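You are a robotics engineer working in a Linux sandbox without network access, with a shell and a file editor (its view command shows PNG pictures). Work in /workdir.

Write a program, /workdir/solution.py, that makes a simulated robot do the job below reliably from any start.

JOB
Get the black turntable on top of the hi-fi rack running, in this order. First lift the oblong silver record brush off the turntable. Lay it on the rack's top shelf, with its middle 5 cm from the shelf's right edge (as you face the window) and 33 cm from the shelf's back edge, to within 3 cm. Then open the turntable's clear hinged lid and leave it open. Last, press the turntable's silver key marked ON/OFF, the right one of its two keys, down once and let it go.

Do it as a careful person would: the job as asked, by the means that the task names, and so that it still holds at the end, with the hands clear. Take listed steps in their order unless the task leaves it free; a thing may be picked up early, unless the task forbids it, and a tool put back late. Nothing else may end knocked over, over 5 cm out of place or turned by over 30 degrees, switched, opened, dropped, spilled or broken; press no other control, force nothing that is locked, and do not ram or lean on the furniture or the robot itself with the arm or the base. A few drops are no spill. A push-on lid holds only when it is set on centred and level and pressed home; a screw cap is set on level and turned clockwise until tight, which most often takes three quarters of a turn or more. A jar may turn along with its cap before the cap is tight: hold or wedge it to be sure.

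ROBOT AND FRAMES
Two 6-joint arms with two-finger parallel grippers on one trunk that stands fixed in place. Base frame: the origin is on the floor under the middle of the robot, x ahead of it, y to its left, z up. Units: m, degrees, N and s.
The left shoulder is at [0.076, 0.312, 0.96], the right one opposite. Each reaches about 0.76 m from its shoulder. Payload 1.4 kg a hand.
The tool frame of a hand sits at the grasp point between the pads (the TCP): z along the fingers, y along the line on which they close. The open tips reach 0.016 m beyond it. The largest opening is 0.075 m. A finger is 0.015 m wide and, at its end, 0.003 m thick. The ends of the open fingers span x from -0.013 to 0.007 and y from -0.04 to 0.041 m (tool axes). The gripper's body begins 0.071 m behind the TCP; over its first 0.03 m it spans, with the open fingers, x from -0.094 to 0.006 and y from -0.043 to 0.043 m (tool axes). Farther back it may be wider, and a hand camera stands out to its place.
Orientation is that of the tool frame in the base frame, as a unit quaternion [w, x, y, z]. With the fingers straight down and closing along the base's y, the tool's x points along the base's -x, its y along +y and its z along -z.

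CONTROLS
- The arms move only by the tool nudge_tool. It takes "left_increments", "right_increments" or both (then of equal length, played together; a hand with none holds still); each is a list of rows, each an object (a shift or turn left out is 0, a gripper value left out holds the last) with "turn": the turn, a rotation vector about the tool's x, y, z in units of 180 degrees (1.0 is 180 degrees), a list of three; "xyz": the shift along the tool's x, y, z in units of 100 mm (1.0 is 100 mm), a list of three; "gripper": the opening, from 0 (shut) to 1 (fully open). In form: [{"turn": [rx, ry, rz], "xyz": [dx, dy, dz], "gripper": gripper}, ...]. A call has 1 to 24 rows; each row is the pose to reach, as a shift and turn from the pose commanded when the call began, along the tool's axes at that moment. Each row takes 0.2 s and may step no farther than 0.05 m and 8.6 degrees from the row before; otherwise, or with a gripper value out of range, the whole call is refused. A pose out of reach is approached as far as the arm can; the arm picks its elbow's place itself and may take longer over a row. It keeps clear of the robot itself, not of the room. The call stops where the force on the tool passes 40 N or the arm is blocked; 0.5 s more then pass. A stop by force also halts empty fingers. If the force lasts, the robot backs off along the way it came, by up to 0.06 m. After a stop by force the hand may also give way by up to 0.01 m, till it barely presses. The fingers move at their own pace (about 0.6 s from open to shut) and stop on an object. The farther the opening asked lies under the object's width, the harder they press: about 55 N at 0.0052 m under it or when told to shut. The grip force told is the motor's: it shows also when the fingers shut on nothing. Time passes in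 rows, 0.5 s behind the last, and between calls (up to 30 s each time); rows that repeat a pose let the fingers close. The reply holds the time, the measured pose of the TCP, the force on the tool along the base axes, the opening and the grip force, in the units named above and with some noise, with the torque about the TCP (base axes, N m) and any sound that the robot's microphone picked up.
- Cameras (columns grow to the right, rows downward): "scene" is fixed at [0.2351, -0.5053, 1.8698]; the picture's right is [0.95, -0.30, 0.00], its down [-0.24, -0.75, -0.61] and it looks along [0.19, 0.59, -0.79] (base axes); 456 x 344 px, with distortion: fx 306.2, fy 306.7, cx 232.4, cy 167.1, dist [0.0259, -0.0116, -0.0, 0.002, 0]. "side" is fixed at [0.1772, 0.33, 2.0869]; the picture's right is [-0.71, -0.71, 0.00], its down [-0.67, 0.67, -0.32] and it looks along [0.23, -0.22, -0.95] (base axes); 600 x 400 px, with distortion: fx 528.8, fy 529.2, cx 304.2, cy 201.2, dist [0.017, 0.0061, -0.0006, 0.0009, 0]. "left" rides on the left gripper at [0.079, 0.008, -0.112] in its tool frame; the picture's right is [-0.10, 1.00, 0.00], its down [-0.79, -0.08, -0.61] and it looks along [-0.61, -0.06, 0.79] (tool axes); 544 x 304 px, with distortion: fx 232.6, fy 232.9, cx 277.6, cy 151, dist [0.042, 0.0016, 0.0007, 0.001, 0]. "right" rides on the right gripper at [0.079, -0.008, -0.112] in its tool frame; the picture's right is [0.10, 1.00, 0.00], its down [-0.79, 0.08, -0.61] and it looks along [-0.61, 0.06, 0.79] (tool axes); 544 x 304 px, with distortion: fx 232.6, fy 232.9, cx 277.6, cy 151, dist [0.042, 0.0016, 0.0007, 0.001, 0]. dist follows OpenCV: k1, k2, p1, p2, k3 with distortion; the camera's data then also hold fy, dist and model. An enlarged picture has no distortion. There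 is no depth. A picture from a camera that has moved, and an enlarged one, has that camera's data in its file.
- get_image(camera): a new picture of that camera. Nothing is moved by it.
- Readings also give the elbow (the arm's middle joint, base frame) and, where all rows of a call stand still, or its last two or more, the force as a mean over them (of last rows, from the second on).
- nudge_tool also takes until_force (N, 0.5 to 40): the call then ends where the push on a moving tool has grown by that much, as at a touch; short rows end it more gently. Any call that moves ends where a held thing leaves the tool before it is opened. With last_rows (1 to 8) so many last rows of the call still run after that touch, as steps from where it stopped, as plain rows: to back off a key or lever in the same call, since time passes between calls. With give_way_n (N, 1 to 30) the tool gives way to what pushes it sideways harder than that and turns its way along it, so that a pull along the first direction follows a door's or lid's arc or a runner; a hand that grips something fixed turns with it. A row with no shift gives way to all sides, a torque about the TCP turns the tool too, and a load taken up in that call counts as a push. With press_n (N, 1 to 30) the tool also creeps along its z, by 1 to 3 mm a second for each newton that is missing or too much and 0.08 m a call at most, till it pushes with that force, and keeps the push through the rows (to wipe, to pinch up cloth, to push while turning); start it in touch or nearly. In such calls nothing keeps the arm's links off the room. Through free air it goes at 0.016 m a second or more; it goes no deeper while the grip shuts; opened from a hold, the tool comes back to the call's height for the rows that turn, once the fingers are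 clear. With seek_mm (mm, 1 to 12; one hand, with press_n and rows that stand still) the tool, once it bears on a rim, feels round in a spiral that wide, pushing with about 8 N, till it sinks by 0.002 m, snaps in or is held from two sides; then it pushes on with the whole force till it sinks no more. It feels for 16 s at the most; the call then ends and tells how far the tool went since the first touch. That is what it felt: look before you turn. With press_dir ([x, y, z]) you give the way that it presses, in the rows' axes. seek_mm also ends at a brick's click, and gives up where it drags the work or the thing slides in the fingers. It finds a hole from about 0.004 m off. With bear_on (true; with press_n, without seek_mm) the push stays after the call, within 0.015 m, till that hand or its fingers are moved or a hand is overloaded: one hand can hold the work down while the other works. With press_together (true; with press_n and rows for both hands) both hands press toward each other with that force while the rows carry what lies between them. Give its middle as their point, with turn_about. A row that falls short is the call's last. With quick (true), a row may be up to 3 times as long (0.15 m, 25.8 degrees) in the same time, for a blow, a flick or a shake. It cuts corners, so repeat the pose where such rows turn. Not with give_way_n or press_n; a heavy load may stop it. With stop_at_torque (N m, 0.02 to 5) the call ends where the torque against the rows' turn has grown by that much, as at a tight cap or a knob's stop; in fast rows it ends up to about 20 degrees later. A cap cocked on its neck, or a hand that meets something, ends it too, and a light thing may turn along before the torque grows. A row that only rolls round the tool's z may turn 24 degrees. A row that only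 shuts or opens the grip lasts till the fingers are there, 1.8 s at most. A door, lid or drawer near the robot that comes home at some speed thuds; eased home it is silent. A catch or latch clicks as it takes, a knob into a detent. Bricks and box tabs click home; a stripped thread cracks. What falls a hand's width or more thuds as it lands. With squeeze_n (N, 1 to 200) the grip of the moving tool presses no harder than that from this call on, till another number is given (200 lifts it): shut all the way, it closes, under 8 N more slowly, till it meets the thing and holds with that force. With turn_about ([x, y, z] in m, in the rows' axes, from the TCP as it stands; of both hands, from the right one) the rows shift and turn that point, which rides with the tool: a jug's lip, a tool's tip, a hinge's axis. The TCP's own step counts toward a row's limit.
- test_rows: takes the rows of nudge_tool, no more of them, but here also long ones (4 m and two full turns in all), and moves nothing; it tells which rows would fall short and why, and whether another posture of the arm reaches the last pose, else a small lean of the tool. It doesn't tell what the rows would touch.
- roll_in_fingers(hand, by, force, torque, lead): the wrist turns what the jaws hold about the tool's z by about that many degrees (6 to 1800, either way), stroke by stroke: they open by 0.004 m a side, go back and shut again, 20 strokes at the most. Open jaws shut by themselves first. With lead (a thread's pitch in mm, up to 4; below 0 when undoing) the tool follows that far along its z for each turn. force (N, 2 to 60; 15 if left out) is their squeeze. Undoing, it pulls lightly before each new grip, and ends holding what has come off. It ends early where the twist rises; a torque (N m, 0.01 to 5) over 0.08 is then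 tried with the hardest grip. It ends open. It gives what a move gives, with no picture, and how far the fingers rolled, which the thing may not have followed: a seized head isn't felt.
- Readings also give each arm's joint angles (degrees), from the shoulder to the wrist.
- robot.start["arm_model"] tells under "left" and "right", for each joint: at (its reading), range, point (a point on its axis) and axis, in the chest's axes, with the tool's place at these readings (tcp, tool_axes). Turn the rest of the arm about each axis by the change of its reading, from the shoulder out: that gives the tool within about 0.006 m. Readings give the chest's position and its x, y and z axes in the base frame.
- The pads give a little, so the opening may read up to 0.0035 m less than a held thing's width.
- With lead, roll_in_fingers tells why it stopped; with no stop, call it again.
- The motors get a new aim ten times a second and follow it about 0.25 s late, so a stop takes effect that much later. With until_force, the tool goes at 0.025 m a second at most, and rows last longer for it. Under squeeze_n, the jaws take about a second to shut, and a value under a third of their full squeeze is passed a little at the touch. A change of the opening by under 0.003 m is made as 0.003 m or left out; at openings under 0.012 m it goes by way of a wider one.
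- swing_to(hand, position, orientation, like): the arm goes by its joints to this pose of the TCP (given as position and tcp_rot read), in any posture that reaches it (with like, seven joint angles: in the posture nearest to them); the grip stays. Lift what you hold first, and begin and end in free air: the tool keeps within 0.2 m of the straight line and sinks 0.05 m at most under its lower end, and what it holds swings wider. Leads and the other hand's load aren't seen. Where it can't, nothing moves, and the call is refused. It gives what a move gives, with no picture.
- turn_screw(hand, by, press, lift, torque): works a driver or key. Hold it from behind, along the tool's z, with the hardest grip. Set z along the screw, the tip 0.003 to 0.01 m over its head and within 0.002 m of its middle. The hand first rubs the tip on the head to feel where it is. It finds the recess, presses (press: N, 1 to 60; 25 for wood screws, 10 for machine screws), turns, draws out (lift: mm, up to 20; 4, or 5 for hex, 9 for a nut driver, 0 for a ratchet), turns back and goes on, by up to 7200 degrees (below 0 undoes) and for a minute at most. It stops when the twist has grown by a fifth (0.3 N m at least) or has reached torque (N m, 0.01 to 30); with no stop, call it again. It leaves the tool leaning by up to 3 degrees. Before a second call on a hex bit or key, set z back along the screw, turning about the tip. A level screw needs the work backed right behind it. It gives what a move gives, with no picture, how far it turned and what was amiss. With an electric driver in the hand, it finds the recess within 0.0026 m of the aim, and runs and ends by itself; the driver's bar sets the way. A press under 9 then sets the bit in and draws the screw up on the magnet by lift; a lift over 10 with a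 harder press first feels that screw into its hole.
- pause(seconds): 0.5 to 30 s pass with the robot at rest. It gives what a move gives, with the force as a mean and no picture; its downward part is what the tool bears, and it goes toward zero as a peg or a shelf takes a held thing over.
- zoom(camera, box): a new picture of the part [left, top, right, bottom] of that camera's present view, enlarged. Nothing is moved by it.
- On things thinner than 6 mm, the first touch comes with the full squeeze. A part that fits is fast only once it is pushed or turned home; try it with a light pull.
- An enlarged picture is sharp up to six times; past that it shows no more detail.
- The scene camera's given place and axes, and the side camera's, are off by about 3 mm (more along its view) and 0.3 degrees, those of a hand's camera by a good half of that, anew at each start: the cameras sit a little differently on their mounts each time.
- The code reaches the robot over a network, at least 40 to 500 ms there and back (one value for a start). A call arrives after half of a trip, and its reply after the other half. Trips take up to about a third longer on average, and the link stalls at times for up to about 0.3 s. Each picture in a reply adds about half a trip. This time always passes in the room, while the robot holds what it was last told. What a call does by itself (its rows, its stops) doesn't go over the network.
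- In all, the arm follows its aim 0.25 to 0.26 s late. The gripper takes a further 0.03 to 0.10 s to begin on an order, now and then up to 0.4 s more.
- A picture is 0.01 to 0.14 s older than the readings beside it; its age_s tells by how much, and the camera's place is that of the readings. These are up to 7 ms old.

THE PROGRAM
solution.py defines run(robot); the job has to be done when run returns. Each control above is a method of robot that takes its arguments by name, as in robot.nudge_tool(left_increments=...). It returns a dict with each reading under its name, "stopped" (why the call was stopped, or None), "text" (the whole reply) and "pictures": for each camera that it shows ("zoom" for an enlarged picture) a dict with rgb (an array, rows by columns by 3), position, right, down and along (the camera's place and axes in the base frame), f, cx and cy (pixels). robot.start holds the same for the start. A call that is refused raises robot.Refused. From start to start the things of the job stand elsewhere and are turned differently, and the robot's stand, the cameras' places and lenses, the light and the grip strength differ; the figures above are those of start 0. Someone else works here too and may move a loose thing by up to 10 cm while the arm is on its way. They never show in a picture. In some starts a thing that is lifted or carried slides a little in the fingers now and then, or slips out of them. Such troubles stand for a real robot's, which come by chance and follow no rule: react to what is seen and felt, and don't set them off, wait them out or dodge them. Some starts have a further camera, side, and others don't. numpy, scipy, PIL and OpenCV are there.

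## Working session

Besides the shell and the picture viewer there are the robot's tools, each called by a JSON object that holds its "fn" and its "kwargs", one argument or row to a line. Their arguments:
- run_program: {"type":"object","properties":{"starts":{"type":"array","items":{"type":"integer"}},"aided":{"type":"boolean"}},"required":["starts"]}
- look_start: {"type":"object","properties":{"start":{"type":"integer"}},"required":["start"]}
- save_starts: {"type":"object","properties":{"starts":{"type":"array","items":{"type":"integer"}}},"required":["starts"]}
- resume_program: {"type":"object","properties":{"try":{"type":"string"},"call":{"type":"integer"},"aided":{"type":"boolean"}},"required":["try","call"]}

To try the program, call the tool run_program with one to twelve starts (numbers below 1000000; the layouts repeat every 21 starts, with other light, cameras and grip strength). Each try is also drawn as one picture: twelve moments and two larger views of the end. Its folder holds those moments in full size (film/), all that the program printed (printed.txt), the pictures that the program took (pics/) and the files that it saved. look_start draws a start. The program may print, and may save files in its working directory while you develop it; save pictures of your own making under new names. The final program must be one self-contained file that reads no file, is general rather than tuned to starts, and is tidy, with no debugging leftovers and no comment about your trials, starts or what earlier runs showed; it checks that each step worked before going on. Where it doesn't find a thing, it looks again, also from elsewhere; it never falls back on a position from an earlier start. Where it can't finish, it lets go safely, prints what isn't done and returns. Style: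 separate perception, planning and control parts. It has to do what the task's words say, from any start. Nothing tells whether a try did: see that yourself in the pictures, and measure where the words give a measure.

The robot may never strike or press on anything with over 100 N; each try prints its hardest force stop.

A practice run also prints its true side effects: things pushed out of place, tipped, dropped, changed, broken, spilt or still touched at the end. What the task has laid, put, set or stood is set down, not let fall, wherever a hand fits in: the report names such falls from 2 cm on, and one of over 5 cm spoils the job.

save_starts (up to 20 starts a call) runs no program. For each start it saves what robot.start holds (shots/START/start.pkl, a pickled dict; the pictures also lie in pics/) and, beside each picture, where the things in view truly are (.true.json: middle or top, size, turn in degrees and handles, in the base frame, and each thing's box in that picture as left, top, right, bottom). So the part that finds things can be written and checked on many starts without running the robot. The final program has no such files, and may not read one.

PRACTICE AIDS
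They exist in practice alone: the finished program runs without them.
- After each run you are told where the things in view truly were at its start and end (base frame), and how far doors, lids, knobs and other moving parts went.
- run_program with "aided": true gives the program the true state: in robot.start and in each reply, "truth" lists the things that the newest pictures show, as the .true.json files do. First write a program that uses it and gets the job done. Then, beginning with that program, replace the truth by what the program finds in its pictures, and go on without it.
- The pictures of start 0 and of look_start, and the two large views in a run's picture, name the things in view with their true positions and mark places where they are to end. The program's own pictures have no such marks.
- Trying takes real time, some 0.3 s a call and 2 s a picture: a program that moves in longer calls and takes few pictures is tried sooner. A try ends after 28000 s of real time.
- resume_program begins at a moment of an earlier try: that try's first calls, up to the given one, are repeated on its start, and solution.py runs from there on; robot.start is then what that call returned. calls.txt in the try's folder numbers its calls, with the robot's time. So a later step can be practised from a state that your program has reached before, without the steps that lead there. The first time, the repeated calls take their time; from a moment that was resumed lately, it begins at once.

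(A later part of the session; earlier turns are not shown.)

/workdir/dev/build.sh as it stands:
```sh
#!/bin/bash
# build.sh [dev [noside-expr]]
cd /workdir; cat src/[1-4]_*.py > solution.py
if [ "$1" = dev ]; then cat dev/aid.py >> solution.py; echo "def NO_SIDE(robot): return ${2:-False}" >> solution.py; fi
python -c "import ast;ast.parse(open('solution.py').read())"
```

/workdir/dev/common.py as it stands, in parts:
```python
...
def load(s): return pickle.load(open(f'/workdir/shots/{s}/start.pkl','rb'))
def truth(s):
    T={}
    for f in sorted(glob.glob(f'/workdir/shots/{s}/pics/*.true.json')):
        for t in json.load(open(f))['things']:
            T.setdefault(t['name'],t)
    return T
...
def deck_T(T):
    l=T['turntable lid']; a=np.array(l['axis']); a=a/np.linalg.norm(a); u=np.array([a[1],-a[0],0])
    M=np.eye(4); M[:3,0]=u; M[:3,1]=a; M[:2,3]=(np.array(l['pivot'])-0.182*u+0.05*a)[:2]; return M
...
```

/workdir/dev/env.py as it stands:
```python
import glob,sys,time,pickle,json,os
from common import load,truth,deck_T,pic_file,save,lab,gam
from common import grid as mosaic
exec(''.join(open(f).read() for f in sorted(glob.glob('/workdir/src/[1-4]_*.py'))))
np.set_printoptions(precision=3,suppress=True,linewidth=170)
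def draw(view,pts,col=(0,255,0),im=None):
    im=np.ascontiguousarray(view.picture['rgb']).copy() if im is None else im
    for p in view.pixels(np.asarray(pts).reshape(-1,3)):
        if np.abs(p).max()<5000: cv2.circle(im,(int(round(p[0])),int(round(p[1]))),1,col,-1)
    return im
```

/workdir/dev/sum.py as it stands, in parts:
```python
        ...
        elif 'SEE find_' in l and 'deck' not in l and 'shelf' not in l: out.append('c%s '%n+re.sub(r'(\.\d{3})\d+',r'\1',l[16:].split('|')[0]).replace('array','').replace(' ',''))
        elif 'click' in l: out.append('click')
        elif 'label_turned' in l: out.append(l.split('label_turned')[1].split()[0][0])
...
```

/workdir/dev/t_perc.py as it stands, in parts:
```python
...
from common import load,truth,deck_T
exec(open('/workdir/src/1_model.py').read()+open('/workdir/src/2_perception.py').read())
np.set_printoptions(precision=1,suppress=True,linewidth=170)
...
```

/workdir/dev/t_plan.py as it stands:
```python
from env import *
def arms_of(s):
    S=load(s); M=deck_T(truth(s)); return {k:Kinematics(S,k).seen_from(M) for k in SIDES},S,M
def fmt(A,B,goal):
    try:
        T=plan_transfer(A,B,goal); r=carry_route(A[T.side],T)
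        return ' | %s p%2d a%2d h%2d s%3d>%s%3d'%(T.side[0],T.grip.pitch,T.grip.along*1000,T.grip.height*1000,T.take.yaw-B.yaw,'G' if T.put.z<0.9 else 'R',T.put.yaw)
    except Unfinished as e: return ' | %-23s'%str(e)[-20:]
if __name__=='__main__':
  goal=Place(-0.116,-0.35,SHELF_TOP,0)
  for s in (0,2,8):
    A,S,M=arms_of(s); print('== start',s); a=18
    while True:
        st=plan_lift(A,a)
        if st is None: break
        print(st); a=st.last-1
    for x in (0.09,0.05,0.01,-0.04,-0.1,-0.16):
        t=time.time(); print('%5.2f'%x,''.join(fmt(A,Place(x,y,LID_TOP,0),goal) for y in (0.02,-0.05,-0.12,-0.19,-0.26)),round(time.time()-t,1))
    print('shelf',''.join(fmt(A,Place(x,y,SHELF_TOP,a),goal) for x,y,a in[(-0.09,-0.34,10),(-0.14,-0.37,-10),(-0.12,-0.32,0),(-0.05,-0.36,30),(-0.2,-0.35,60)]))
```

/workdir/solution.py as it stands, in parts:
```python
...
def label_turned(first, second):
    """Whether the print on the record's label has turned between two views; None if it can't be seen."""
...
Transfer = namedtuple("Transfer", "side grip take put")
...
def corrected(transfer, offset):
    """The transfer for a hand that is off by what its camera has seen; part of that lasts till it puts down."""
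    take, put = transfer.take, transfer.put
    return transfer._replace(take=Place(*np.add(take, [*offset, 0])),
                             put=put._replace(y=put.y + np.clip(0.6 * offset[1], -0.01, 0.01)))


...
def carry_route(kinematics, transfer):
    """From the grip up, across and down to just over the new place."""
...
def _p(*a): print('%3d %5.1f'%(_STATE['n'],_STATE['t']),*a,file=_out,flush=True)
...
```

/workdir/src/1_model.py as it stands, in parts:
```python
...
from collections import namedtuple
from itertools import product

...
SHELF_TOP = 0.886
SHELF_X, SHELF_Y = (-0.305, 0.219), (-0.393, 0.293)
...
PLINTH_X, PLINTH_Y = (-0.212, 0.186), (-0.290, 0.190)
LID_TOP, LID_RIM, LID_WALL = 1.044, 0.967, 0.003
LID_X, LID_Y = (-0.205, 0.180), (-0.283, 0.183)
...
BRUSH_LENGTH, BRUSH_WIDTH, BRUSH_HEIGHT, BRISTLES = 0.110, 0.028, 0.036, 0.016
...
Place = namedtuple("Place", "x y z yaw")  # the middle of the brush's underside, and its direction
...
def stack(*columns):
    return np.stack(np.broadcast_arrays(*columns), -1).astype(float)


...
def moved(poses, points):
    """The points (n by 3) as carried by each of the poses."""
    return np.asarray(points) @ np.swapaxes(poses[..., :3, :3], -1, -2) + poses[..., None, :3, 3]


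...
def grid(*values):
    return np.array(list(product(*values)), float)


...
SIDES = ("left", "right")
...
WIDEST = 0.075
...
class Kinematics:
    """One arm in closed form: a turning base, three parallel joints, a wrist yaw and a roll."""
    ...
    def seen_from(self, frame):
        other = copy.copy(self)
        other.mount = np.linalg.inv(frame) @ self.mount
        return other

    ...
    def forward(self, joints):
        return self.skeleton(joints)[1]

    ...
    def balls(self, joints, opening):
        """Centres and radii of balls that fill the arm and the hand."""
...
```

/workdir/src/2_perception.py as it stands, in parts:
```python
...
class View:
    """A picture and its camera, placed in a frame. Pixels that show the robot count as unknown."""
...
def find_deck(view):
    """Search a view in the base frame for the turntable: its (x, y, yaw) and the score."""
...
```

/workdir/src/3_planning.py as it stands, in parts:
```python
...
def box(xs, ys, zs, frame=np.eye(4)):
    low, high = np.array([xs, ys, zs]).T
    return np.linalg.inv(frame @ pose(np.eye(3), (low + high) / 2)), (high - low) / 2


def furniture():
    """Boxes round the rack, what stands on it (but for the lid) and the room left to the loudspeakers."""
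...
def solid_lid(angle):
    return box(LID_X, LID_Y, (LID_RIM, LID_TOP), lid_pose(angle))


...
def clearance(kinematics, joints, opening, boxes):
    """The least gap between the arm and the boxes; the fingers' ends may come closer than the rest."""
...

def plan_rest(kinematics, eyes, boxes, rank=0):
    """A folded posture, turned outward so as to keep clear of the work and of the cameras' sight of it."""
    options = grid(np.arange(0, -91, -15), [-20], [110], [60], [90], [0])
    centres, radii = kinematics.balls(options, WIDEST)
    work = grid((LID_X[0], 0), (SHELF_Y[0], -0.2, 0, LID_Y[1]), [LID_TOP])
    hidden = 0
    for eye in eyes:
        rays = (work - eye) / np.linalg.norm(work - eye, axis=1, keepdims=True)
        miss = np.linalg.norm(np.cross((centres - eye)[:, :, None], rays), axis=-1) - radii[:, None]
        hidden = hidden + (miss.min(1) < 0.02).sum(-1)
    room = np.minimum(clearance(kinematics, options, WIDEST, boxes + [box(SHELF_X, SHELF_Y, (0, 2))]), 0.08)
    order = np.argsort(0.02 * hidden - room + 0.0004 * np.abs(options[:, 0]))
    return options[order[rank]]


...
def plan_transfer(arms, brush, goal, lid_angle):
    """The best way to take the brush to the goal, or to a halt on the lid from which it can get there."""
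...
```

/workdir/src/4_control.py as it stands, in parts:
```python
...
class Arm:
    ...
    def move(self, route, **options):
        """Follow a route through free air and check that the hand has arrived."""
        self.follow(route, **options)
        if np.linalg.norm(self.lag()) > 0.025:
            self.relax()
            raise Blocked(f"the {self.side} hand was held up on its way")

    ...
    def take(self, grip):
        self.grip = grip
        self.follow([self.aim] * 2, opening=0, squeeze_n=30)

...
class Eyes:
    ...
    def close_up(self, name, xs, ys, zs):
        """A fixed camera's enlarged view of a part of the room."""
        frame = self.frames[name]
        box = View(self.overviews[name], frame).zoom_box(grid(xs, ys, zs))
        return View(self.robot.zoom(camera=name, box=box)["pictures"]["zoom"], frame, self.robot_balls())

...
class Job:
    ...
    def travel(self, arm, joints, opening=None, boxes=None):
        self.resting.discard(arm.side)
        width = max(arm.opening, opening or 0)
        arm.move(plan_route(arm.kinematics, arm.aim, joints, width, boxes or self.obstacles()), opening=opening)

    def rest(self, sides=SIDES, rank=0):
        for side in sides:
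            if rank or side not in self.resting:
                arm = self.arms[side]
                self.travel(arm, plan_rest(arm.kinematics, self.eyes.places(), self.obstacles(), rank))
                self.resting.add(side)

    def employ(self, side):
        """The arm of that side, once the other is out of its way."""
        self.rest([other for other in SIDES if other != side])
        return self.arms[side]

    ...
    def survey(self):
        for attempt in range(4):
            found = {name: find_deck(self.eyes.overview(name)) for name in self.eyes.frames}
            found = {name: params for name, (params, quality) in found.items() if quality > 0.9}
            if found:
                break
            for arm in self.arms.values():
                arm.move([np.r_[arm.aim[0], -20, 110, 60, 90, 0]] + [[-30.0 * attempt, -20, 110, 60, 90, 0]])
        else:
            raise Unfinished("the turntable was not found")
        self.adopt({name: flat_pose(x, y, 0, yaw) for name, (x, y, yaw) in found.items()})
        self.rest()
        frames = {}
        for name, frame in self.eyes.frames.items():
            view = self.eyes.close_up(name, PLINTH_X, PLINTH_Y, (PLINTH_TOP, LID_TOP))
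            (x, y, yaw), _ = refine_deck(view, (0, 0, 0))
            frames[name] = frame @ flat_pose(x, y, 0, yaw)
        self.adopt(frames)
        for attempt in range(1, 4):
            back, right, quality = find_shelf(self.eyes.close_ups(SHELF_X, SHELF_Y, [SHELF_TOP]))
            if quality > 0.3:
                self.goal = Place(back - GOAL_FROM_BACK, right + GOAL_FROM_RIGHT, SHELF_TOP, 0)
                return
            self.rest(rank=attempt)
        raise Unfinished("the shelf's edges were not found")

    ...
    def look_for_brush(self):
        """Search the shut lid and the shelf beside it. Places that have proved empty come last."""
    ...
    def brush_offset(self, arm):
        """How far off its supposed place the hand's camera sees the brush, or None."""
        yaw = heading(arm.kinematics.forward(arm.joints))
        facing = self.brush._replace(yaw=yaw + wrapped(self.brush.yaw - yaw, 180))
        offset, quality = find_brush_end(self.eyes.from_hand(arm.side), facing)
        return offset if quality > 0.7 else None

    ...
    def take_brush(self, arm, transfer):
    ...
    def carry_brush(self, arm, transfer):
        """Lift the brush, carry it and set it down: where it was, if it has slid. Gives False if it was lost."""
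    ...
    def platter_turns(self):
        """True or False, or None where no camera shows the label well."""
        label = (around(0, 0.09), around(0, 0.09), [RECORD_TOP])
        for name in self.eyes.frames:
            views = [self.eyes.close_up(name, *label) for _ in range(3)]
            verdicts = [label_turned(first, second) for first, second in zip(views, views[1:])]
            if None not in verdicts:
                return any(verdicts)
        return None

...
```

View /workdir/v/show.png

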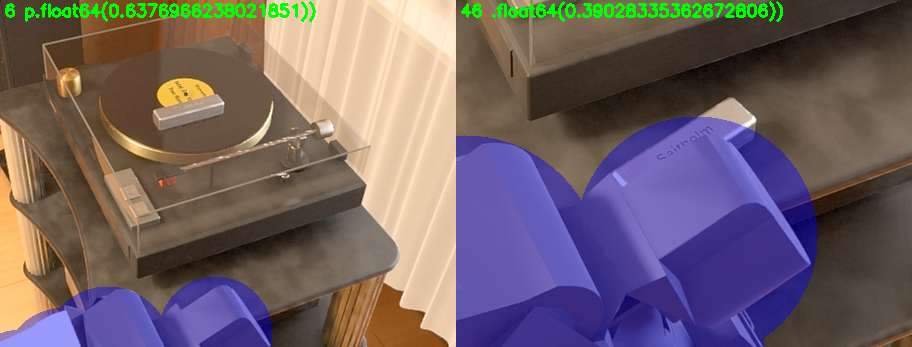

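```bash
cd /workdir/dev && cat > t_rest.py <<'EOF'
from env import *
def hid(kin,q,eye,pts):
    c,r=kin.balls(q,WIDEST)
    rays=(pts-eye)/np.linalg.norm(pts-eye,axis=1,keepdims=True)
    return (np.linalg.norm(np.cross((c-eye)[...,None,:],rays),axis=-1)-r[:,None]).min(-2)
goalpts=grid((-0.17,-0.11,-0.05),(-0.38,-0.31),[0.905])
lidpts=grid((LID_X[0],-0.1,0),(LID_Y[0],-0.1,0,LID_Y[1]),[LID_TOP])
for s in sorted(int(x) for x in os.listdir('/workdir/shots')):
    S=load(s); M=deck_T(truth(s)); out=''
    eye=View(S['pictures']['scene'],M).eye
    for side in SIDES:
        kin=Kinematics(S,side).seen_from(M)
        q=plan_rest(kin,[eye],furniture()+[solid_lid(0)])
        out+=' | %s %s g%4.0f l%4.0f'%(side[0],q[:3].astype(int),1000*hid(kin,q,eye,goalpts).min(),1000*hid(kin,q,eye,lidpts).min())
        if side=='right' and len(sys.argv)>1:
            o=grid(np.arange(0,-91,-15),[-20],[110],[60],[90],[0])
            out+=str((1000*hid(kin,o,eye,goalpts).min(-1)).astype(int))+str((1000*clearance(kin,o,WIDEST,furniture()+[box(SHELF_X, SHELF_Y, (0, 2))])).astype(int))
    print('%6d'%s,eye.round(2),out)
EOF
python t_rest.py 1 | head -45
```

```text
     0 [-0.35 -0.81  1.87]  | l [-75 -20 110] g 442 l 206 | r [  0 -20 110] g  32 l 127[ 32  95 144 185 225 251 253][ 72  39  39  43  79 135 187]
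     1 [-0.32 -0.92  1.76]  | l [-75 -20 110] g 439 l 208 | r [-60 -20 110] g 189 l 228[ -7  37  96 148 189 231 257][ 73  39  39  43  79 136 187]
     2 [-0.23 -0.81  1.85]  | l [-60 -20 110] g 506 l 206 | r [  0 -20 110] g  80 l 115[ 80 111 169 234 288 331 347][ 97  70  73  81 126 179 233]
     3 [-0.21 -0.86  1.8 ]  | l [-60 -20 110] g 501 l 205 | r [  0 -20 110] g  85 l 102[ 84 104 156 220 283 328 353][ 97  70  73  81 126 178 233]
     4 [-0.28 -1.04  2.16]  | l [-75 -20 110] g 439 l 207 | r [  0 -20 110] g  32 l 121[ 31  83 145 198 241 279 288][ 72  39  39  43  79 135 187]
     5 [-0.69  0.15  1.91]  | l [-75 -20 110] g 161 l  94 | r [  0 -20 110] g 229 l 265[228 290 353 372 358 342 329][ 73  39  39  43  79 136 187]
     6 [-0.44 -0.84  1.75]  | l [-60 -20 110] g 510 l 207 | r [-15 -20 110] g  26 l 110[ -5  25  85 135 174 215 247][ 97  70  73  81 126 179 233]
     7 [-0.24 -1.24  1.88]  | l [-60 -20 110] g 485 l 205 | r [  0 -20 110] g  91 l  61[ 90  85 112 160 222 289 342][ 97  70  73  81 126 179 233]
     8 [ 0.33 -0.46  1.94]  | l [  0 -20 110] g 494 l 283 | r [-45 -20 110] g 113 l 206[ 19  17  43 112 178 225 227][-65 -15  46  87  45  39  39]
     9 [-0.11 -0.78  1.88]  | l [-60 -20 110] g 501 l 201 | r [  0 -20 110] g 123 l 148[123 156 214 281 341 382 383][ 97  70  73  81 126 178 233]
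    10 [-0.42 -0.83  1.77]  | l [-60 -20 110] g 510 l 207 | r [-15 -20 110] g  36 l 118[  2  36  95 148 188 229 260][ 97  70  73  81 126 179 233]
    11 [-0.52 -1.07  2.06]  | l [-75 -20 110] g 442 l 204 | r [  0 -20 110] g -13 l  89[-13  43  75 113 152 187 208][ 72  39  39  43  80 136 187]
    12 [-0.44 -0.9   1.74]  | l [-75 -20 110] g 442 l 205 | r [  0 -20 110] g -20 l  64[-19  32  63 100 138 174 198][ 72  39  39  43  79 135 187]
    13 [ 0.21 -0.83  1.8 ]  | l [-75 -20 110] g 400 l 186 | r [  0 -20 110] g 167 l 200[167 205 267 338 389 391 391][ 72  38  38  43  79 135 187]
    14 [-0.42 -0.69  1.9 ]  | l [-60 -20 110] g 507 l 205 | r [  0 -20 110] g  45 l 128[ 45 106 168 209 250 276 281][ 97  70  73  81 126 179 233]
    15 [-0.14 -0.93  1.78]  | l [-75 -20 110] g 428 l 208 | r [  0 -20 110] g  60 l  95[ 59  89 145 209 268 312 325][ 72  39  39  43  79 135 187]
    16 [ 0.36 -0.57  1.85]  | l [  0 -20 110] g 481 l 267 | r [-45 -20 110] g  86 l 171[ 15  17  25  85 156 219 226][-65 -15  46  87  45  39  39]
    17 [ 0.24 -0.75  1.86]  | l [-75 -20 110] g 410 l 185 | r [  0 -20 110] g 178 l 221[177 221 286 355 391 392 394][ 72  39  39  43  79 135 187]
    18 [-0.31 -0.94  1.74]  | l [-75 -20 110] g 437 l 208 | r [-60 -20 110] g 186 l 221[ -5  28  86 145 186 228 259][ 72  39  39  43  80 136 187]
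    19 [-0.44 -0.9   2.19]  | l [-60 -20 110] g 510 l 205 | r [  0 -20 110] g  35 l 114[ 34  82 145 198 240 278 294][ 97  70  73  81 126 179 233]
    20 [-0.18 -1.01  2.15]  | l [-60 -20 110] g 502 l 205 | r [  0 -20 110] g  98 l 124[ 97 122 175 239 303 347 366][ 97  70  73  81 126 179 233]
    21 [-0.03 -1.02  1.64]  | l [-75 -20 110] g 398 l 203 | r [  0 -20 110] g 105 l  91[105 117 160 219 286 350 354][ 72  38  38  43  79 135 187]
    22 [ 0.26 -0.78  1.82]  | l [-75 -20 110] g 401 l 181 | r [  0 -20 110] g 181 l 219[181 222 285 355 391 393 394][ 72  39  39  43  79 135 187]
    23 [-0.79  0.39  2.17]  | l [-60 -20 110] g 208 l  94 | r [  0 -20 110] g 211 l 238[210 267 332 387 377 360 345][ 97  70  73  81 126 179 233]
    24 [-0.07 -0.74  1.91]  | l [-60 -20 110] g 502 l 199 | r [  0 -20 110] g 139 l 166[139 175 235 304 363 398 392][ 97  70  73  81 126 179 233]
    25 [-0.43 -0.86  1.79]  | l [-75 -20 110] g 442 l 205 | r [  0 -20 110] g   2 l  89[  2  54  89 128 167 197 211][ 72  39  39  43  79 136 187]
    26 [-0.82  0.31  2.2 ]  | l [-75 -20 110] g 162 l 102 | r [  0 -20 110] g 229 l 264[228 290 353 373 360 344 330][ 72  39  39  43  80 136 187]
    27 [-0.13 -0.94  1.71]  | l [-60 -20 110] g 484 l 200 | r [  0 -20 110] g 115 l 101[115 124 163 221 288 348 377][ 97  70  73  81 126 179 233]
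    28 [-0.02 -1.2   1.93]  | l [-60 -20 110] g 467 l 196 | r [  0 -20 110] g 145 l 119[145 148 184 242 310 378 391][ 97  70  73  81 126 179 233]
    29 [ 0.45 -0.01  1.93]  | l [  0 -20 110] g 502 l 260 | r [-45 -20 110] g 181 l 223[ 64  64 120 180 218 219 221][-65 -15  46  87  45  38  38]
    30 [-0.33 -0.75  1.88]  | l [-60 -20 110] g 510 l 207 | r [  0 -20 110] g  53 l 116[ 52 100 163 220 263 300 312][ 97  70  73  81 126 179 233]
    31 [-0.14 -1.1   2.06]  | l [-60 -20 110] g 492 l 203 | r [  0 -20 110] g 108 l 110[108 120 164 225 292 345 373][ 97  70  73  81 126 178 233]
    32 [-0.54  0.23  1.97]  | l [-75 -20 110] g 210 l 144 | r [  0 -20 110] g 233 l 255[232 292 355 384 386 378 364][ 72  39  39  43  79 135 187]
    33 [-0.4  -0.89  1.77]  | l [-75 -20 110] g 442 l 206 | r [  0 -20 110] g -18 l  81[-17  42  86 124 163 201 222][ 72  38  38  43  79 135 187]
    34 [-0.43 -0.95  1.66]  | l [-75 -20 110] g 440 l 206 | r [-60 -20 110] g 110 l 151[-27  -4  40  72 110 149 188][ 72  38  38  43  79 135 187]
    35 [ 0.08 -0.95  1.65]  | l [-60 -20 110] g 443 l 184 | r [  0 -20 110] g 179 l 164[178 186 227 288 358 408 410][ 97  70  73  81 126 179 233]
    36 [-0.62 -1.11  1.97]  | l [-75 -20 110] g 442 l 201 | r [-60 -20 110] g  96 l 168[-30  -5  24  60  96 130 157][ 72  38  38  43  79 136 187]
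    37 [0.59 0.07 1.78]  | l [  0 -20 110] g 500 l 216 | r [-45 -20 110] g 188 l 200[ 82  80 130 188 203 205 206][-65 -15  46  87  45  39  39]
    38 [-0.47 -0.86  1.77]  | l [-75 -20 110] g 442 l 204 | r [  0 -20 110] g  -7 l  75[ -7  36  71 109 147 176 192][ 72  39  39  43  79 135 187]
    39 [-0.24 -0.88  1.83]  | l [-75 -20 110] g 438 l 208 | r [  0 -20 110] g  31 l 103[ 31  79 141 198 241 280 291][ 72  39  39  43  79 135 187]
   100 [-0.33 -1.14  1.98]  | l [  0 -20 110] g 500 l 296 | r [-45 -20 110] g -33 l  21[  1  -5 -26 -33 -21 -27  -7][-65 -15  46  87  45  38  38]
   101 [-0.63  0.11  1.96]  | l [-75 -20 110] g 196 l 118 | r [  0 -20 110] g 227 l 268[226 289 351 374 359 343 329][ 72  39  39  43  79 135 187]
   102 [ 0.37 -0.46  1.96]  | l [-75 -20 110] g 426 l 173 | r [  0 -20 110] g 221 l 259[221 275 339 385 387 388 390][ 72  39  39  43  79 136 187]
   103 [-0.56  0.25  1.94]  | l [-60 -20 110] g 247 l 132 | r [  0 -20 110] g 214 l 236[214 269 333 394 397 382 367][ 97  70  73  81 126 179 233]
   104 [-0.12 -0.8   1.86]  | l [-60 -20 110] g 500 l 201 | r [  0 -20 110] g 118 l 140[118 148 205 271 333 375 380][ 97  70  73  81 126 178 233]Exception ignored on flushing sys.stdout:
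BrokenPipeError: [Errno 32] Broken pipe
```

```bash
cd /workdir/dev && cat > t_rest2.py <<'EOF'
from env import *
exec(open('t_rest.py').read().split('for s in')[0].split('from env import *')[1])
S=load(100); M=deck_T(truth(100)); eye=View(S['pictures']['scene'],M).eye
kin=Kinematics(S,'right').seen_from(M); print(kin.limits.T, kin.mount[:3,3])
for shape in ([-20,110,60],[-45,125,60],[-45,110,70],[-60,140,60],[10,110,40],[10,130,10],[30,100,20]):
    o=np.array([[b]+shape+[90,0] for b in np.arange(0,-121,-15)],float)
    print(shape,(1000*hid(kin,o,eye,goalpts).min(-1)).astype(int),(1000*clearance(kin,o,WIDEST,furniture()+[box(SHELF_X, SHELF_Y, (0, 2))])).astype(int), (M@kin.forward(o[0]))[:3,3])
EOF
python t_rest2.py; cp /workdir/shots/100/pics/*scene.png /workdir/v/show.png
```

```text
[[-148.  -88.    2.  -88.    2. -118.]
 [ 173.  118.  175.   88.  178.  118.]] [-0.336 -0.573  0.96 ]
[-20, 110, 60] [  1  -5 -26 -33 -21 -27  -7  20  48] [-65 -15  46  87  45  38  38  38  38] [ 0.317 -0.3    1.038]
[-45, 125, 60] [-10 -27 -16 -29 -37  -4  21  37  53] [-4 27 68 91 57 38 38 38 34] [ 0.245 -0.3    1.036]
[-45, 110, 70] [ -2  -7 -21 -20 -25 -21 -27   3  34] [11 38 74 91 93 94 95 74 34] [ 0.229 -0.3    1.103]
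[-60, 140, 60] [ -5 -19 -24 -37 -15   9  35  60  72] [24 48 79 68 43 25  0  1  0] [ 0.203 -0.3    0.981]
[10, 110, 40] [ -4 -15 -39 -34 -22  -4  16  40  58] [-140  -68   19   63  -32  -76  -91  -91  -86] [ 0.409 -0.3    0.909]
[10, 130, 10] [-12 -39 -37 -41 -15   2  23  42  58] [-132  -63   21   63  -31  -95 -146 -156 -111] [ 0.411 -0.3    0.841]
[30, 100, 20] [ -2 -30 -30 -29 -11  15  39  65  92] [-209 -117   -6   63  -59 -132 -151 -151 -119] [ 0.52  -0.3    0.847]
```

View /workdir/v/show.png

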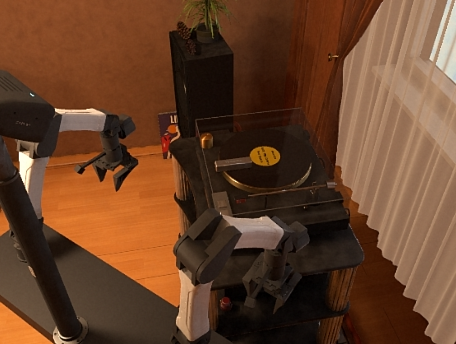

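```bash
cd /workdir && python - <<'EOF'
import re
p='src/3_planning.py'; s=open(p).read()
s=s.replace("""    options = grid(np.arange(0, -91, -15), [-20], [110], [60], [90], [0])
    centres, radii = kinematics.balls(options, WIDEST)
    work = grid((LID_X[0], 0), (SHELF_Y[0], -0.2, 0, LID_Y[1]), [LID_TOP])
""","""    options = folded(np.arange(0, -121, -15))
    centres, radii = kinematics.balls(options, WIDEST)
    work = np.vstack([grid((LID_X[0], 0), (LID_Y[0], -0.1, 0, LID_Y[1]), [LID_TOP]),
                      grid((-0.17, -0.11, -0.05), (SHELF_Y[0], PLINTH_Y[0] - 0.02), [SHELF_TOP + BRUSH_HEIGHT])])
""")
s=s.replace("""def plan_rest(""",'''def folded(bearing):
    """The joint angles of the folded arm, turned outward by a negative bearing."""
    return stack(bearing, -20, 110, 60, 90, 0)


def plan_rest(''')
open(p,'w').write(s)
p='src/4_control.py'; s=open(p).read()
s=s.replace("arm.move([np.r_[arm.aim[0], -20, 110, 60, 90, 0]] + [[-30.0 * attempt, -20, 110, 60, 90, 0]])","arm.move(folded([arm.aim[0], -30 * attempt]))")
open(p,'w').write(s)
EOF
cd dev; python t_rest.py | awk '{print}' | cut -c1-130 | awk -F'|' '{print $1 $2 $3}' | sed 's/ -20 110//g' | tr -s ' ' | paste - - | head -40
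sed -i 's/plan_transfer(A,B,goal)/plan_transfer(A,B,goal,0)/' t_plan.py; python t_plan.py
```

```text
 0 [-0.35 -0.81 1.87] l [-75] g 442 l 206 r [ 0] g 32 l 127	 1 [-0.32 -0.92 1.76] l [-75] g 439 l 208 r [-60] g 189 l 228
 2 [-0.23 -0.81 1.85] l [-60] g 506 l 206 r [ 0] g 80 l 115	 3 [-0.21 -0.86 1.8 ] l [-60] g 501 l 205 r [ 0] g 85 l 102
 4 [-0.28 -1.04 2.16] l [-75] g 439 l 207 r [ 0] g 32 l 121	 5 [-0.69 0.15 1.91] l [-75] g 161 l 94 r [ 0] g 229 l 265
 6 [-0.44 -0.84 1.75] l [-60] g 510 l 207 r [-15] g 26 l 110	 7 [-0.24 -1.24 1.88] l [-60] g 485 l 205 r [ 0] g 91 l 61
 8 [ 0.33 -0.46 1.94] l [ 0] g 494 l 283 r [-45] g 113 l 206	 9 [-0.11 -0.78 1.88] l [-60] g 501 l 201 r [ 0] g 123 l 148
 10 [-0.42 -0.83 1.77] l [-60] g 510 l 207 r [-15] g 36 l 118	 11 [-0.52 -1.07 2.06] l [-75] g 442 l 204 r [-60] g 152 l 218
 12 [-0.44 -0.9 1.74] l [-75] g 442 l 205 r [-60] g 139 l 190	 13 [ 0.21 -0.83 1.8 ] l [-75] g 400 l 186 r [ 0] g 167 l 200
 14 [-0.42 -0.69 1.9 ] l [-60] g 507 l 205 r [ 0] g 45 l 128	 15 [-0.14 -0.93 1.78] l [-75] g 428 l 208 r [ 0] g 60 l 95
 16 [ 0.36 -0.57 1.85] l [ 0] g 481 l 267 r [-45] g 86 l 171	 17 [ 0.24 -0.75 1.86] l [-75] g 410 l 185 r [ 0] g 178 l 221
 18 [-0.31 -0.94 1.74] l [-75] g 437 l 208 r [-60] g 186 l 221	 19 [-0.44 -0.9 2.19] l [-60] g 510 l 205 r [ 0] g 35 l 114
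 20 [-0.18 -1.01 2.15] l [-60] g 502 l 205 r [ 0] g 98 l 124	 21 [-0.03 -1.02 1.64] l [-75] g 398 l 203 r [ 0] g 105 l 91
 22 [ 0.26 -0.78 1.82] l [-75] g 401 l 181 r [ 0] g 181 l 219	 23 [-0.79 0.39 2.17] l [-60] g 208 l 94 r [ 0] g 211 l 238
 24 [-0.07 -0.74 1.91] l [-60] g 502 l 199 r [ 0] g 139 l 166	 25 [-0.43 -0.86 1.79] l [-75] g 442 l 205 r [-60] g 168 l 219
 26 [-0.82 0.31 2.2 ] l [-75] g 162 l 102 r [ 0] g 229 l 264	 27 [-0.13 -0.94 1.71] l [-60] g 484 l 200 r [ 0] g 115 l 101
 28 [-0.02 -1.2 1.93] l [-60] g 467 l 196 r [ 0] g 145 l 119	 29 [ 0.45 -0.01 1.93] l [ 0] g 502 l 260 r [-45] g 181 l 223
 30 [-0.33 -0.75 1.88] l [-60] g 510 l 207 r [ 0] g 53 l 116	 31 [-0.14 -1.1 2.06] l [-60] g 492 l 203 r [ 0] g 108 l 110
 32 [-0.54 0.23 1.97] l [-75] g 210 l 144 r [ 0] g 233 l 255	 33 [-0.4 -0.89 1.77] l [-75] g 442 l 206 r [-60] g 164 l 213
 34 [-0.43 -0.95 1.66] l [-75] g 440 l 206 r [-60] g 110 l 151	 35 [ 0.08 -0.95 1.65] l [-60] g 443 l 184 r [ 0] g 179 l 164
 36 [-0.62 -1.11 1.97] l [-75] g 442 l 201 r [-60] g 96 l 168	 37 [0.59 0.07 1.78] l [ 0] g 500 l 216 r [-45] g 188 l 200
 38 [-0.47 -0.86 1.77] l [-75] g 442 l 204 r [-60] g 147 l 200	 39 [-0.24 -0.88 1.83] l [-75] g 438 l 208 r [ 0] g 31 l 103
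 100 [-0.33 -1.14 1.98] l [ 0] g 500 l 296 r [-105 -20 110] g 21 l 90	 101 [-0.63 0.11 1.96] l [-75] g 196 l 118 r [ 0] g 227 l 268
 102 [ 0.37 -0.46 1.96] l [-75] g 426 l 173 r [ 0] g 221 l 259	 103 [-0.56 0.25 1.94] l [-60] g 247 l 132 r [ 0] g 214 l 236
 104 [-0.12 -0.8 1.86] l [-60] g 500 l 201 r [ 0] g 118 l 140	 105 [ 0.08 -1. 1.64] l [-75] g 383 l 189 r [ 0] g 134 l 129
 106 [-0.62 0.16 1.95] l [-75] g 192 l 121 r [ 0] g 230 l 263	 107 [-0.23 -0.76 1.9 ] l [-60] g 508 l 207 r [ 0] g 86 l 132
 108 [-0.79 0.3 2.21] l [-60] g 233 l 106 r [ 0] g 206 l 238	 109 [-0.38 -0.72 1.94] l [-75] g 430 l 205 r [ 0] g 71 l 165
500000 [-0.16 -0.86 1.85] l [-75] g 435 l 209 r [ 0] g 66 l 124	500001 [-0.02 -0.95 2.24] l [-75] g 434 l 208 r [ 0] g 109 l 169
500002 [ 0.34 -0.89 1.64] l [-75] g 353 l 152 r [ 0] g 193 l 206	500003 [-0.41 -0.79 1.82] l [-60] g 510 l 206 r [-15] g 61 l 143
500004 [-0.35 -1.07 2.12] l [-75] g 440 l 207 r [-60] g 212 l 267	900010 [-0.02 -0.72 1.97] l [-75] g 436 l 205 r [ 0] g 140 l 195
900011 [-0.51 -0.76 1.79] l [-60] g 507 l 204 r [-15] g 54 l 124	900012 [-0.44 -0.76 1.88] l [-75] g 430 l 203 r [ 0] g 49 l 137
900013 [0.55 0.13 1.8 ] l [ 0] g 502 l 229 r [-45] g 190 l 191	900014 [-0.39 -1.02 2.15] l [-75] g 442 l 206 r [-60] g 213 l 271
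== start 0
Stroke(side='left', tool_point=array([-0.042,  0.   , -0.019]), lid_point=array([-0.205, -0.04 ,  0.967]), yaw=0, pitch=90, first=18, last=np.float64(62.0))
Stroke(side='left', tool_point=array([0.007, 0.   , 0.016]), lid_point=array([-0.028, -0.08 ,  1.041]), yaw=0, pitch=115, first=np.float64(61.0), last=np.float64(74.0))
 0.09  | l p50 a44 h32 s  0>R  0 | l p50 a44 h32 s  0>R  0 | l p50 a52 h32 s  0>R  0 | l p52 a52 h32 s -8>R  0 | r p70 a32 h26 s 24>R  0 3.6
 0.05  | l p47 a32 h24 s  0>G 15 | l p47 a32 h24 s  0>G 15 | l p47 a32 h24 s  0>G 15 | l p47 a32 h24 s-16>G 15 | r p63 a20 h24 s 24>R  0 2.0
 0.01  | l p47 a32 h24 s  0>G 15 | l p47 a32 h24 s  0>G 15 | l p47 a32 h24 s  0>G 15 | l p47 a32 h24 s  0>G 15 | l p47 a32 h24 s -8>G 15 1.5
-0.04  | l p47 a32 h24 s  0>G 15 | l p47 a32 h24 s  0>G 15 | l p47 a32 h24 s  0>G 15 | l p47 a32 h24 s  0>G 15 | l p47 a32 h24 s  0>G 15 2.1
-0.10  | l p47 a32 h24 s  0>G 15 | l p47 a32 h24 s  0>G 15 | l p47 a32 h24 s  0>G 15 | l p47 a32 h24 s  0>G 15 | r p47 a10 h24 s  8>G 25 1.6
-0.16  | l p47 a32 h24 s  0>G 15 | l p47 a32 h24 s  0>G 15 | l p47 a32 h24 s  0>G 15 | l p47 a32 h24 s  0>G 15 | r p43 a20 h24 s  0>G 25 1.7
shelf  | r p47 a32 h24 s 16>G 15 | r p47 a10 h24 s  8>G 25 | r p55 a32 h24 s 32>G 25 | r p43 a20 h24 s  0>G 25 | r p43 a20 h24 s  0>G 25
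== start 2
Stroke(side='left', tool_point=array([-0.042,  0.   , -0.019]), lid_point=array([-0.205, -0.04 ,  0.967]), yaw=0, pitch=90, first=18, last=np.float64(62.0))
Stroke(side='left', tool_point=array([0.007, 0.   , 0.016]), lid_point=array([-0.028, -0.02 ,  1.041]), yaw=0, pitch=115, first=np.float64(61.0), last=np.float64(71.0))
 0.09  | l p56 a52 h32 s  0>R 15 | l p58 a52 h38 s -8>R 15 | sh lies out of reach    | sh lies out of reach    | r p70 a52 h26 s 24>R 15 3.5
 0.05  | l p50 a44 h32 s  0>R 15 | l p50 a52 h32 s -8>R 15 | l p54 a52 h38 s -8>R 15 | l p58 a52 h38 s-16>R 15 | r p67 a32 h24 s 24>R 15 3.7
 0.01  | l p47 a20 h24 s  0>R 15 | l p47 a32 h24 s  0>R 15 | l p50 a32 h32 s -8>R 15 | l p52 a52 h38 s -8>R 15 | r p59 a32 h24 s 24>G 25 3.6
-0.04  | l p39 a10 h24 s  0>R  0 | l p43 a10 h24 s  0>R  0 | l p47 a10 h24 s  0>R 15 | l p47 a32 h24 s  0>R 15 | r p51 a32 h24 s 16>G 25 3.4
-0.10  | l p39 a10 h24 s  0>R  0 | l p39 a10 h24 s  0>R  0 | l p39 a10 h24 s  0>R  0 | r p51 a20 h24 s 16>G 25 | r p47 a20 h24 s  0>G 20 2.9
-0.16  | l p39 a10 h24 s  0>R  0 | l p39 a10 h24 s  0>R  0 | r p55 a32 h24 s 16>G 25 | r p51 a20 h24 s  0>G 25 | r p43 a20 h24 s  0>G 25 2.3
shelf  | r p47 a32 h24 s 16>G 15 | r p47 a10 h24 s  8>G 25 | r p55 a32 h24 s 32>G 25 | r p43 a20 h24 s  0>G 25 | r p43 a20 h24 s  0>G 25
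== start 8
Stroke(side='right', tool_point=array([-0.042,  0.   , -0.019]), lid_point=array([-0.205, -0.13 ,  0.967]), yaw=15, pitch=90, first=18, last=np.float64(62.0))
Stroke(side='right', tool_point=array([0.007, 0.   , 0.016]), lid_point=array([-0.028, -0.14 ,  1.041]), yaw=0, pitch=115, first=np.float64(61.0), last=np.float64(74.0))
 0.09  | sh lies out of reach    | sh lies out of reach    | r p50 a44 h32 s 32>R  0 | r p47 a20 h24 s 16>G 20 | r p43 a20 h24 s  0>G 25 2.3
 0.05  | sh lies out of reach    | sh lies out of reach    | r p47 a32 h24 s 32>G 15 | r p47 a10 h24 s  8>G 25 | r p43 a20 h24 s  0>G 25 2.1
 0.01  | sh lies out of reach    | r p54 a52 h38 s 32>R  0 | r p47 a20 h24 s 24>G 20 | r p47 a20 h24 s  0>G 20 | r p43 a20 h24 s  0>G 25 2.4
-0.04  | sh lies out of reach    | r p51 a32 h24 s 32>G 25 | r p47 a20 h24 s 16>G 20 | r p43 a20 h24 s  0>G 25 | r p43 a20 h24 s  0>G 25 2.4
-0.10  | l p67 a20 h24 s  0>R  0 | r p55 a20 h24 s 24>G 25 | r p51 a20 h24 s  8>G 25 | r p43 a20 h24 s  0>G 25 | r p43 a20 h24 s  0>G 25 1.8
-0.16  | l p59 a10 h24 s  0>R  0 | r p51 a10 h24 s 32>G 25 | r p47 a10 h24 s 16>G 25 | r p47 a10 h24 s  8>G 25 | r p43 a20 h24 s  0>G 25 2.1
shelf  | r p47 a32 h24 s 16>G 15 | r p47 a10 h24 s  8>G 25 | r p55 a32 h24 s 32>G 25 | r p43 a20 h24 s  0>G 25 | r p43 a20 h24 s  0>G 25
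```

```bash
cd /workdir/dev && cat > t_false.py <<'EOF'
from env import *
out=[]
for s in sorted(int(x) for x in os.listdir('/workdir/shots'))[::2]:
    S=load(s); M=deck_T(truth(s))
    for c in ('scene','side'):
        centres=moved(M,grid((-0.1,0,0.1),(-0.15,-0.05,0.05,0.15),[1.0]))
        v=View(S['pictures'][c],np.eye(4),(centres,np.full(len(centres),0.09)))
        out.append(find_deck(v)[1])
print(np.sort(out).round(2))
EOF
python t_false.py
```

```text
[0.43 0.45 0.45 0.45 0.46 0.46 0.47 0.47 0.47 0.48 0.48 0.48 0.49 0.49 0.5  0.5  0.5  0.5  0.5  0.5  0.5  0.51 0.51 0.51 0.51 0.51 0.52 0.53 0.53 0.54 0.54 0.54 0.55
 0.56 0.56 0.56 0.56 0.57 0.58 0.58 0.58 0.6  0.6  0.6  0.6  0.6  0.62 0.63 0.63 0.64 0.64 0.65 0.65 0.66 0.66 0.67 0.67 0.68 0.72 0.75]
```

```bash
cd /workdir/dev && cat > t_reach.py <<'EOF'
from t_plan import *
goal=Place(-0.118,-0.35,SHELF_TOP,0); rng=np.random.default_rng(0); bad=0; n=0
for s in range(21):
    A,S,M=arms_of(s); b=moved(np.linalg.inv(M),[truth(s)['carbon record brush']['centre']])[0]; out=''
    if s not in (2,3,6,7,9,10,14,19,20,8,16): print(s,'A',b[:2]); continue
    for a in range(0,360,45):
        p=b[:2]+0.09*np.array([np.cos(np.radians(a)),np.sin(np.radians(a))])
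        if not(LID_X[0]+0.03<p[0] and LID_Y[0]+0.01<p[1]): out+=' -'; continue
        for yaw in(-15,15):
            n+=1
            try: T=plan_transfer(A,Place(*p,LID_TOP,yaw),goal,0); out+=' '+('s' if T.grip.along>0.04 or T.grip.height>0.025 else '.')
            except Unfinished: out+=' X'; bad+=1
    print(s,b[:2],out,flush=True)
print(bad,n)
EOF
python t_reach.py; grep -h "b\[" /workdir/runs/01[3-7]*/trace.txt >/dev/null; for d in /workdir/runs/01[3-7]*; do echo -n "$(basename $d) "; grep -o '| b\[[^]]*\]\[[^]]*\]' $d/trace.txt | uniq | head -4 | tr '\n' ' '; echo; done
```

```text
0 A [-0.105 -0.196]
1 A [-0.043 -0.213]
2 [-0.012 -0.123]  s X s s . . . . . . . . s . s s
3 [-0.131 -0.264]  . . . . . . - - - - -
4 A [-0.109 -0.214]
5 A [-0.082 -0.169]
6 [-0.077 -0.143]  s s . . . . . . . . . . . . s .
7 [-0.064 -0.196]  s s . s . . . . . . . . - s .
8 [-0.114 -0.096]  . . s s . . - - - . . . .
9 [-0.034 -0.11 ]  s s s s . . . . . . . . . s s s
10 [-0.082 -0.18 ]  s s . . . . . . . . . . . . s .
11 A [-0.029 -0.256]
12 A [-0.057 -0.128]
13 A [-0.108 -0.033]
14 [-0.125 -0.256]  s . . . . . - - - - -
15 A [-0.131 -0.211]
16 [-0.126 -0.102]  . . s . . . - - - . . . .
17 A [-0.077 -0.251]
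18 A [-0.086 -0.219]
19 [-0.065 -0.204]  s s . s . . . . . . . . - . .
20 [-0.029 -0.177]  s X s s . . . . . . . . . . s .
2 140
013_start0 | b[-105 -196 1062][0 0] | b[-105 -198 1063][-3 6] | b[-109 -195 1103][-3 6] | b[-117 -346 937][11 8] 
014_start2 | b[-12 -123 1062][0 0] | b[-11 -118 1062][-7 0] | b[-8 -116 1088][-7 4] | b[-123 -202 1092][0 2] 
014_start3 | b[-131 -264 1062][0 0] | b[-131 -269 1062][0 1] | b[-130 -272 1096][0 5] | b[-113 -355 942][25 3] 
014_start5 | b[-82 -169 1062][0 0] | b[-81 -174 1062][-3 0] | b[-83 -173 1103][-3 0] | b[-118 -358 931][13 1] 
014_start8 | b[-114 -96 1062][0 0] | b[-111 -97 1062][18 0] | b[-107 -95 1094][18 8] | b[-108 -347 950][27 0] 
015_start1 | b[-43 -213 1062][0 0] | b[-43 -212 1062][-1 0] | b[-46 -211 1106][-1 0] | b[-114 -343 940][14 1] 
015_start16 | b[-126 -102 1062][0 0] | b[-123 -100 1062][18 0] | b[-120 -99 1095][18 7] | b[-114 -343 943][25 0] 
015_start23 | b[-12 -123 1062][0 0] | b[-10 -119 1062][-8 1] | b[-11 -116 1086][-8 4] | b[-130 -205 1091][-1 2] 
015_start29 | b[-114 -96 1062][0 0] 
015_start4 | b[-109 -214 1062][0 0] | b[-110 -214 1062][11 1] | b[-106 -215 1088][11 4] | b[-115 -351 949][26 1] 
015_start6 | b[-77 -143 1062][0 0] | b[-76 -144 1062][-3 0] | b[-74 -140 1091][-2 4] | b[-128 -207 1095][-2 2] 
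015_start7 | b[-64 -196 1062][0 0] | b[-63 -197 1062][12 3] | b[-64 -200 1105][12 3] | b[-115 -355 956][28 2] 
015_start9 | b[-34 -110 1062][0 0] | b[-34 -110 1062][0 3] | b[-31 -108 1088][0 5] | b[-126 -204 1090][0 4] 
017_start10 | b[-82 -180 1062][0 0] | b[-79 -176 1063][20 4] | b[-75 -178 1084][20 6] | b[-75 -178 1086][20 6] 
017_start108 | b[-131 -264 1062][0 0] | b[-131 -265 1062][-2 3] | b[-128 -268 1102][-2 3] | b[-121 -348 941][23 2] 
017_start11 | b[-29 -256 1062][0 0] | b[-29 -259 1062][2 1] | b[-29 -255 1104][2 2] | b[-122 -346 932][18 3] 
017_start12 | b[-57 -128 1062][0 0] | b[-57 -129 1062][1 1] | b[-55 -126 1062][-2 0] | b[-55 -125 1062][-1 1] 
017_start29 | b[-114 -96 1062][0 0] | b[-113 -96 1062][17 0] | b[-109 -95 1093][17 8] | b[-119 -346 948][25 1] 
017_start37 | b[-126 -102 1062][0 0] | b[-123 -110 1062][19 0] | b[-119 -110 1091][20 7] | b[-119 -110 1092][20 8] 
```

```bash
cd /workdir && python - <<'EOF'
p='src/4_control.py'; s=open(p).read()
s=s.replace("""            views = [self.eyes.close_up(name, *label) for _ in range(3)]
            verdicts = [label_turned(first, second) for first, second in zip(views, views[1:])]
""","""            views = [self.eyes.close_up(name, *label) for _ in range(2)]
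            self.robot.pause(seconds=0.5)  # uneven gaps, so that not all are whole turns of the platter
            views.append(self.eyes.close_up(name, *label))
            verdicts = [label_turned(first, second) for first, second in combinations(views, 2)]
""")
open(p,'w').write(s)
p='src/1_model.py'; s=open(p).read()
s=s.replace("from itertools import product","from itertools import combinations, product")
open(p,'w').write(s)
EOF
cat > dev/hook1.py <<'EOF'

# exercises the rare paths: far brush, regrasp on the shelf, re-lay with the lid open
_lay=Job.lay_brush_aside; _keep=Job.keep_brush_in_place; _once=set()
def _offset_lay(s,dx,dy):
    g=s.goal; s.goal=g._replace(x=g.x+dx,y=g.y+dy); _p('HOOK lay offset'); _lay(s); s.goal=g; _p('HOOK done')
def _lay_hook(s):
    if 'a' not in _once:
        _once.add('a'); s.brush=s.look_for_brush()
        for dx in (0.09,0.08,0.07,0.06,0.05):
            far=s.brush._replace(x=s.brush.x+dx)
            try: T=plan_transfer(s.models,far,s.goal,0)
            except Unfinished: continue
            T=Transfer(T.side,T.grip,s.brush._replace(yaw=T.take.yaw),T.take)
            arm=s.employ(T.side); s.travel(arm,carry_route(arm.kinematics,T)[0],WIDEST)
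            off=s.brush_offset(arm)
            if off is not None: T=corrected(T,off)
            if s.take_brush(arm,T): s.carry_brush(arm,T)
            s.rest(); s.brush=None; _p('HOOK far done'); break
        _offset_lay(s,0.05,0.0)
    _lay(s)
def _keep_hook(s):
    if 'b' not in _once:
        _once.add('b'); _offset_lay(s,-0.045,0.005)
    _keep(s)
Job.lay_brush_aside=_lay_hook; Job.keep_brush_in_place=_keep_hook
EOF
sed -i "s/        elif 'click' in l/        elif 'HOOK' in l: out.append('\\\\n   '+l[10:])\n        elif 'click' in l/" dev/sum.py
dev/build.sh dev && cat dev/hook1.py >> solution.py
```

```text
(no output)
```

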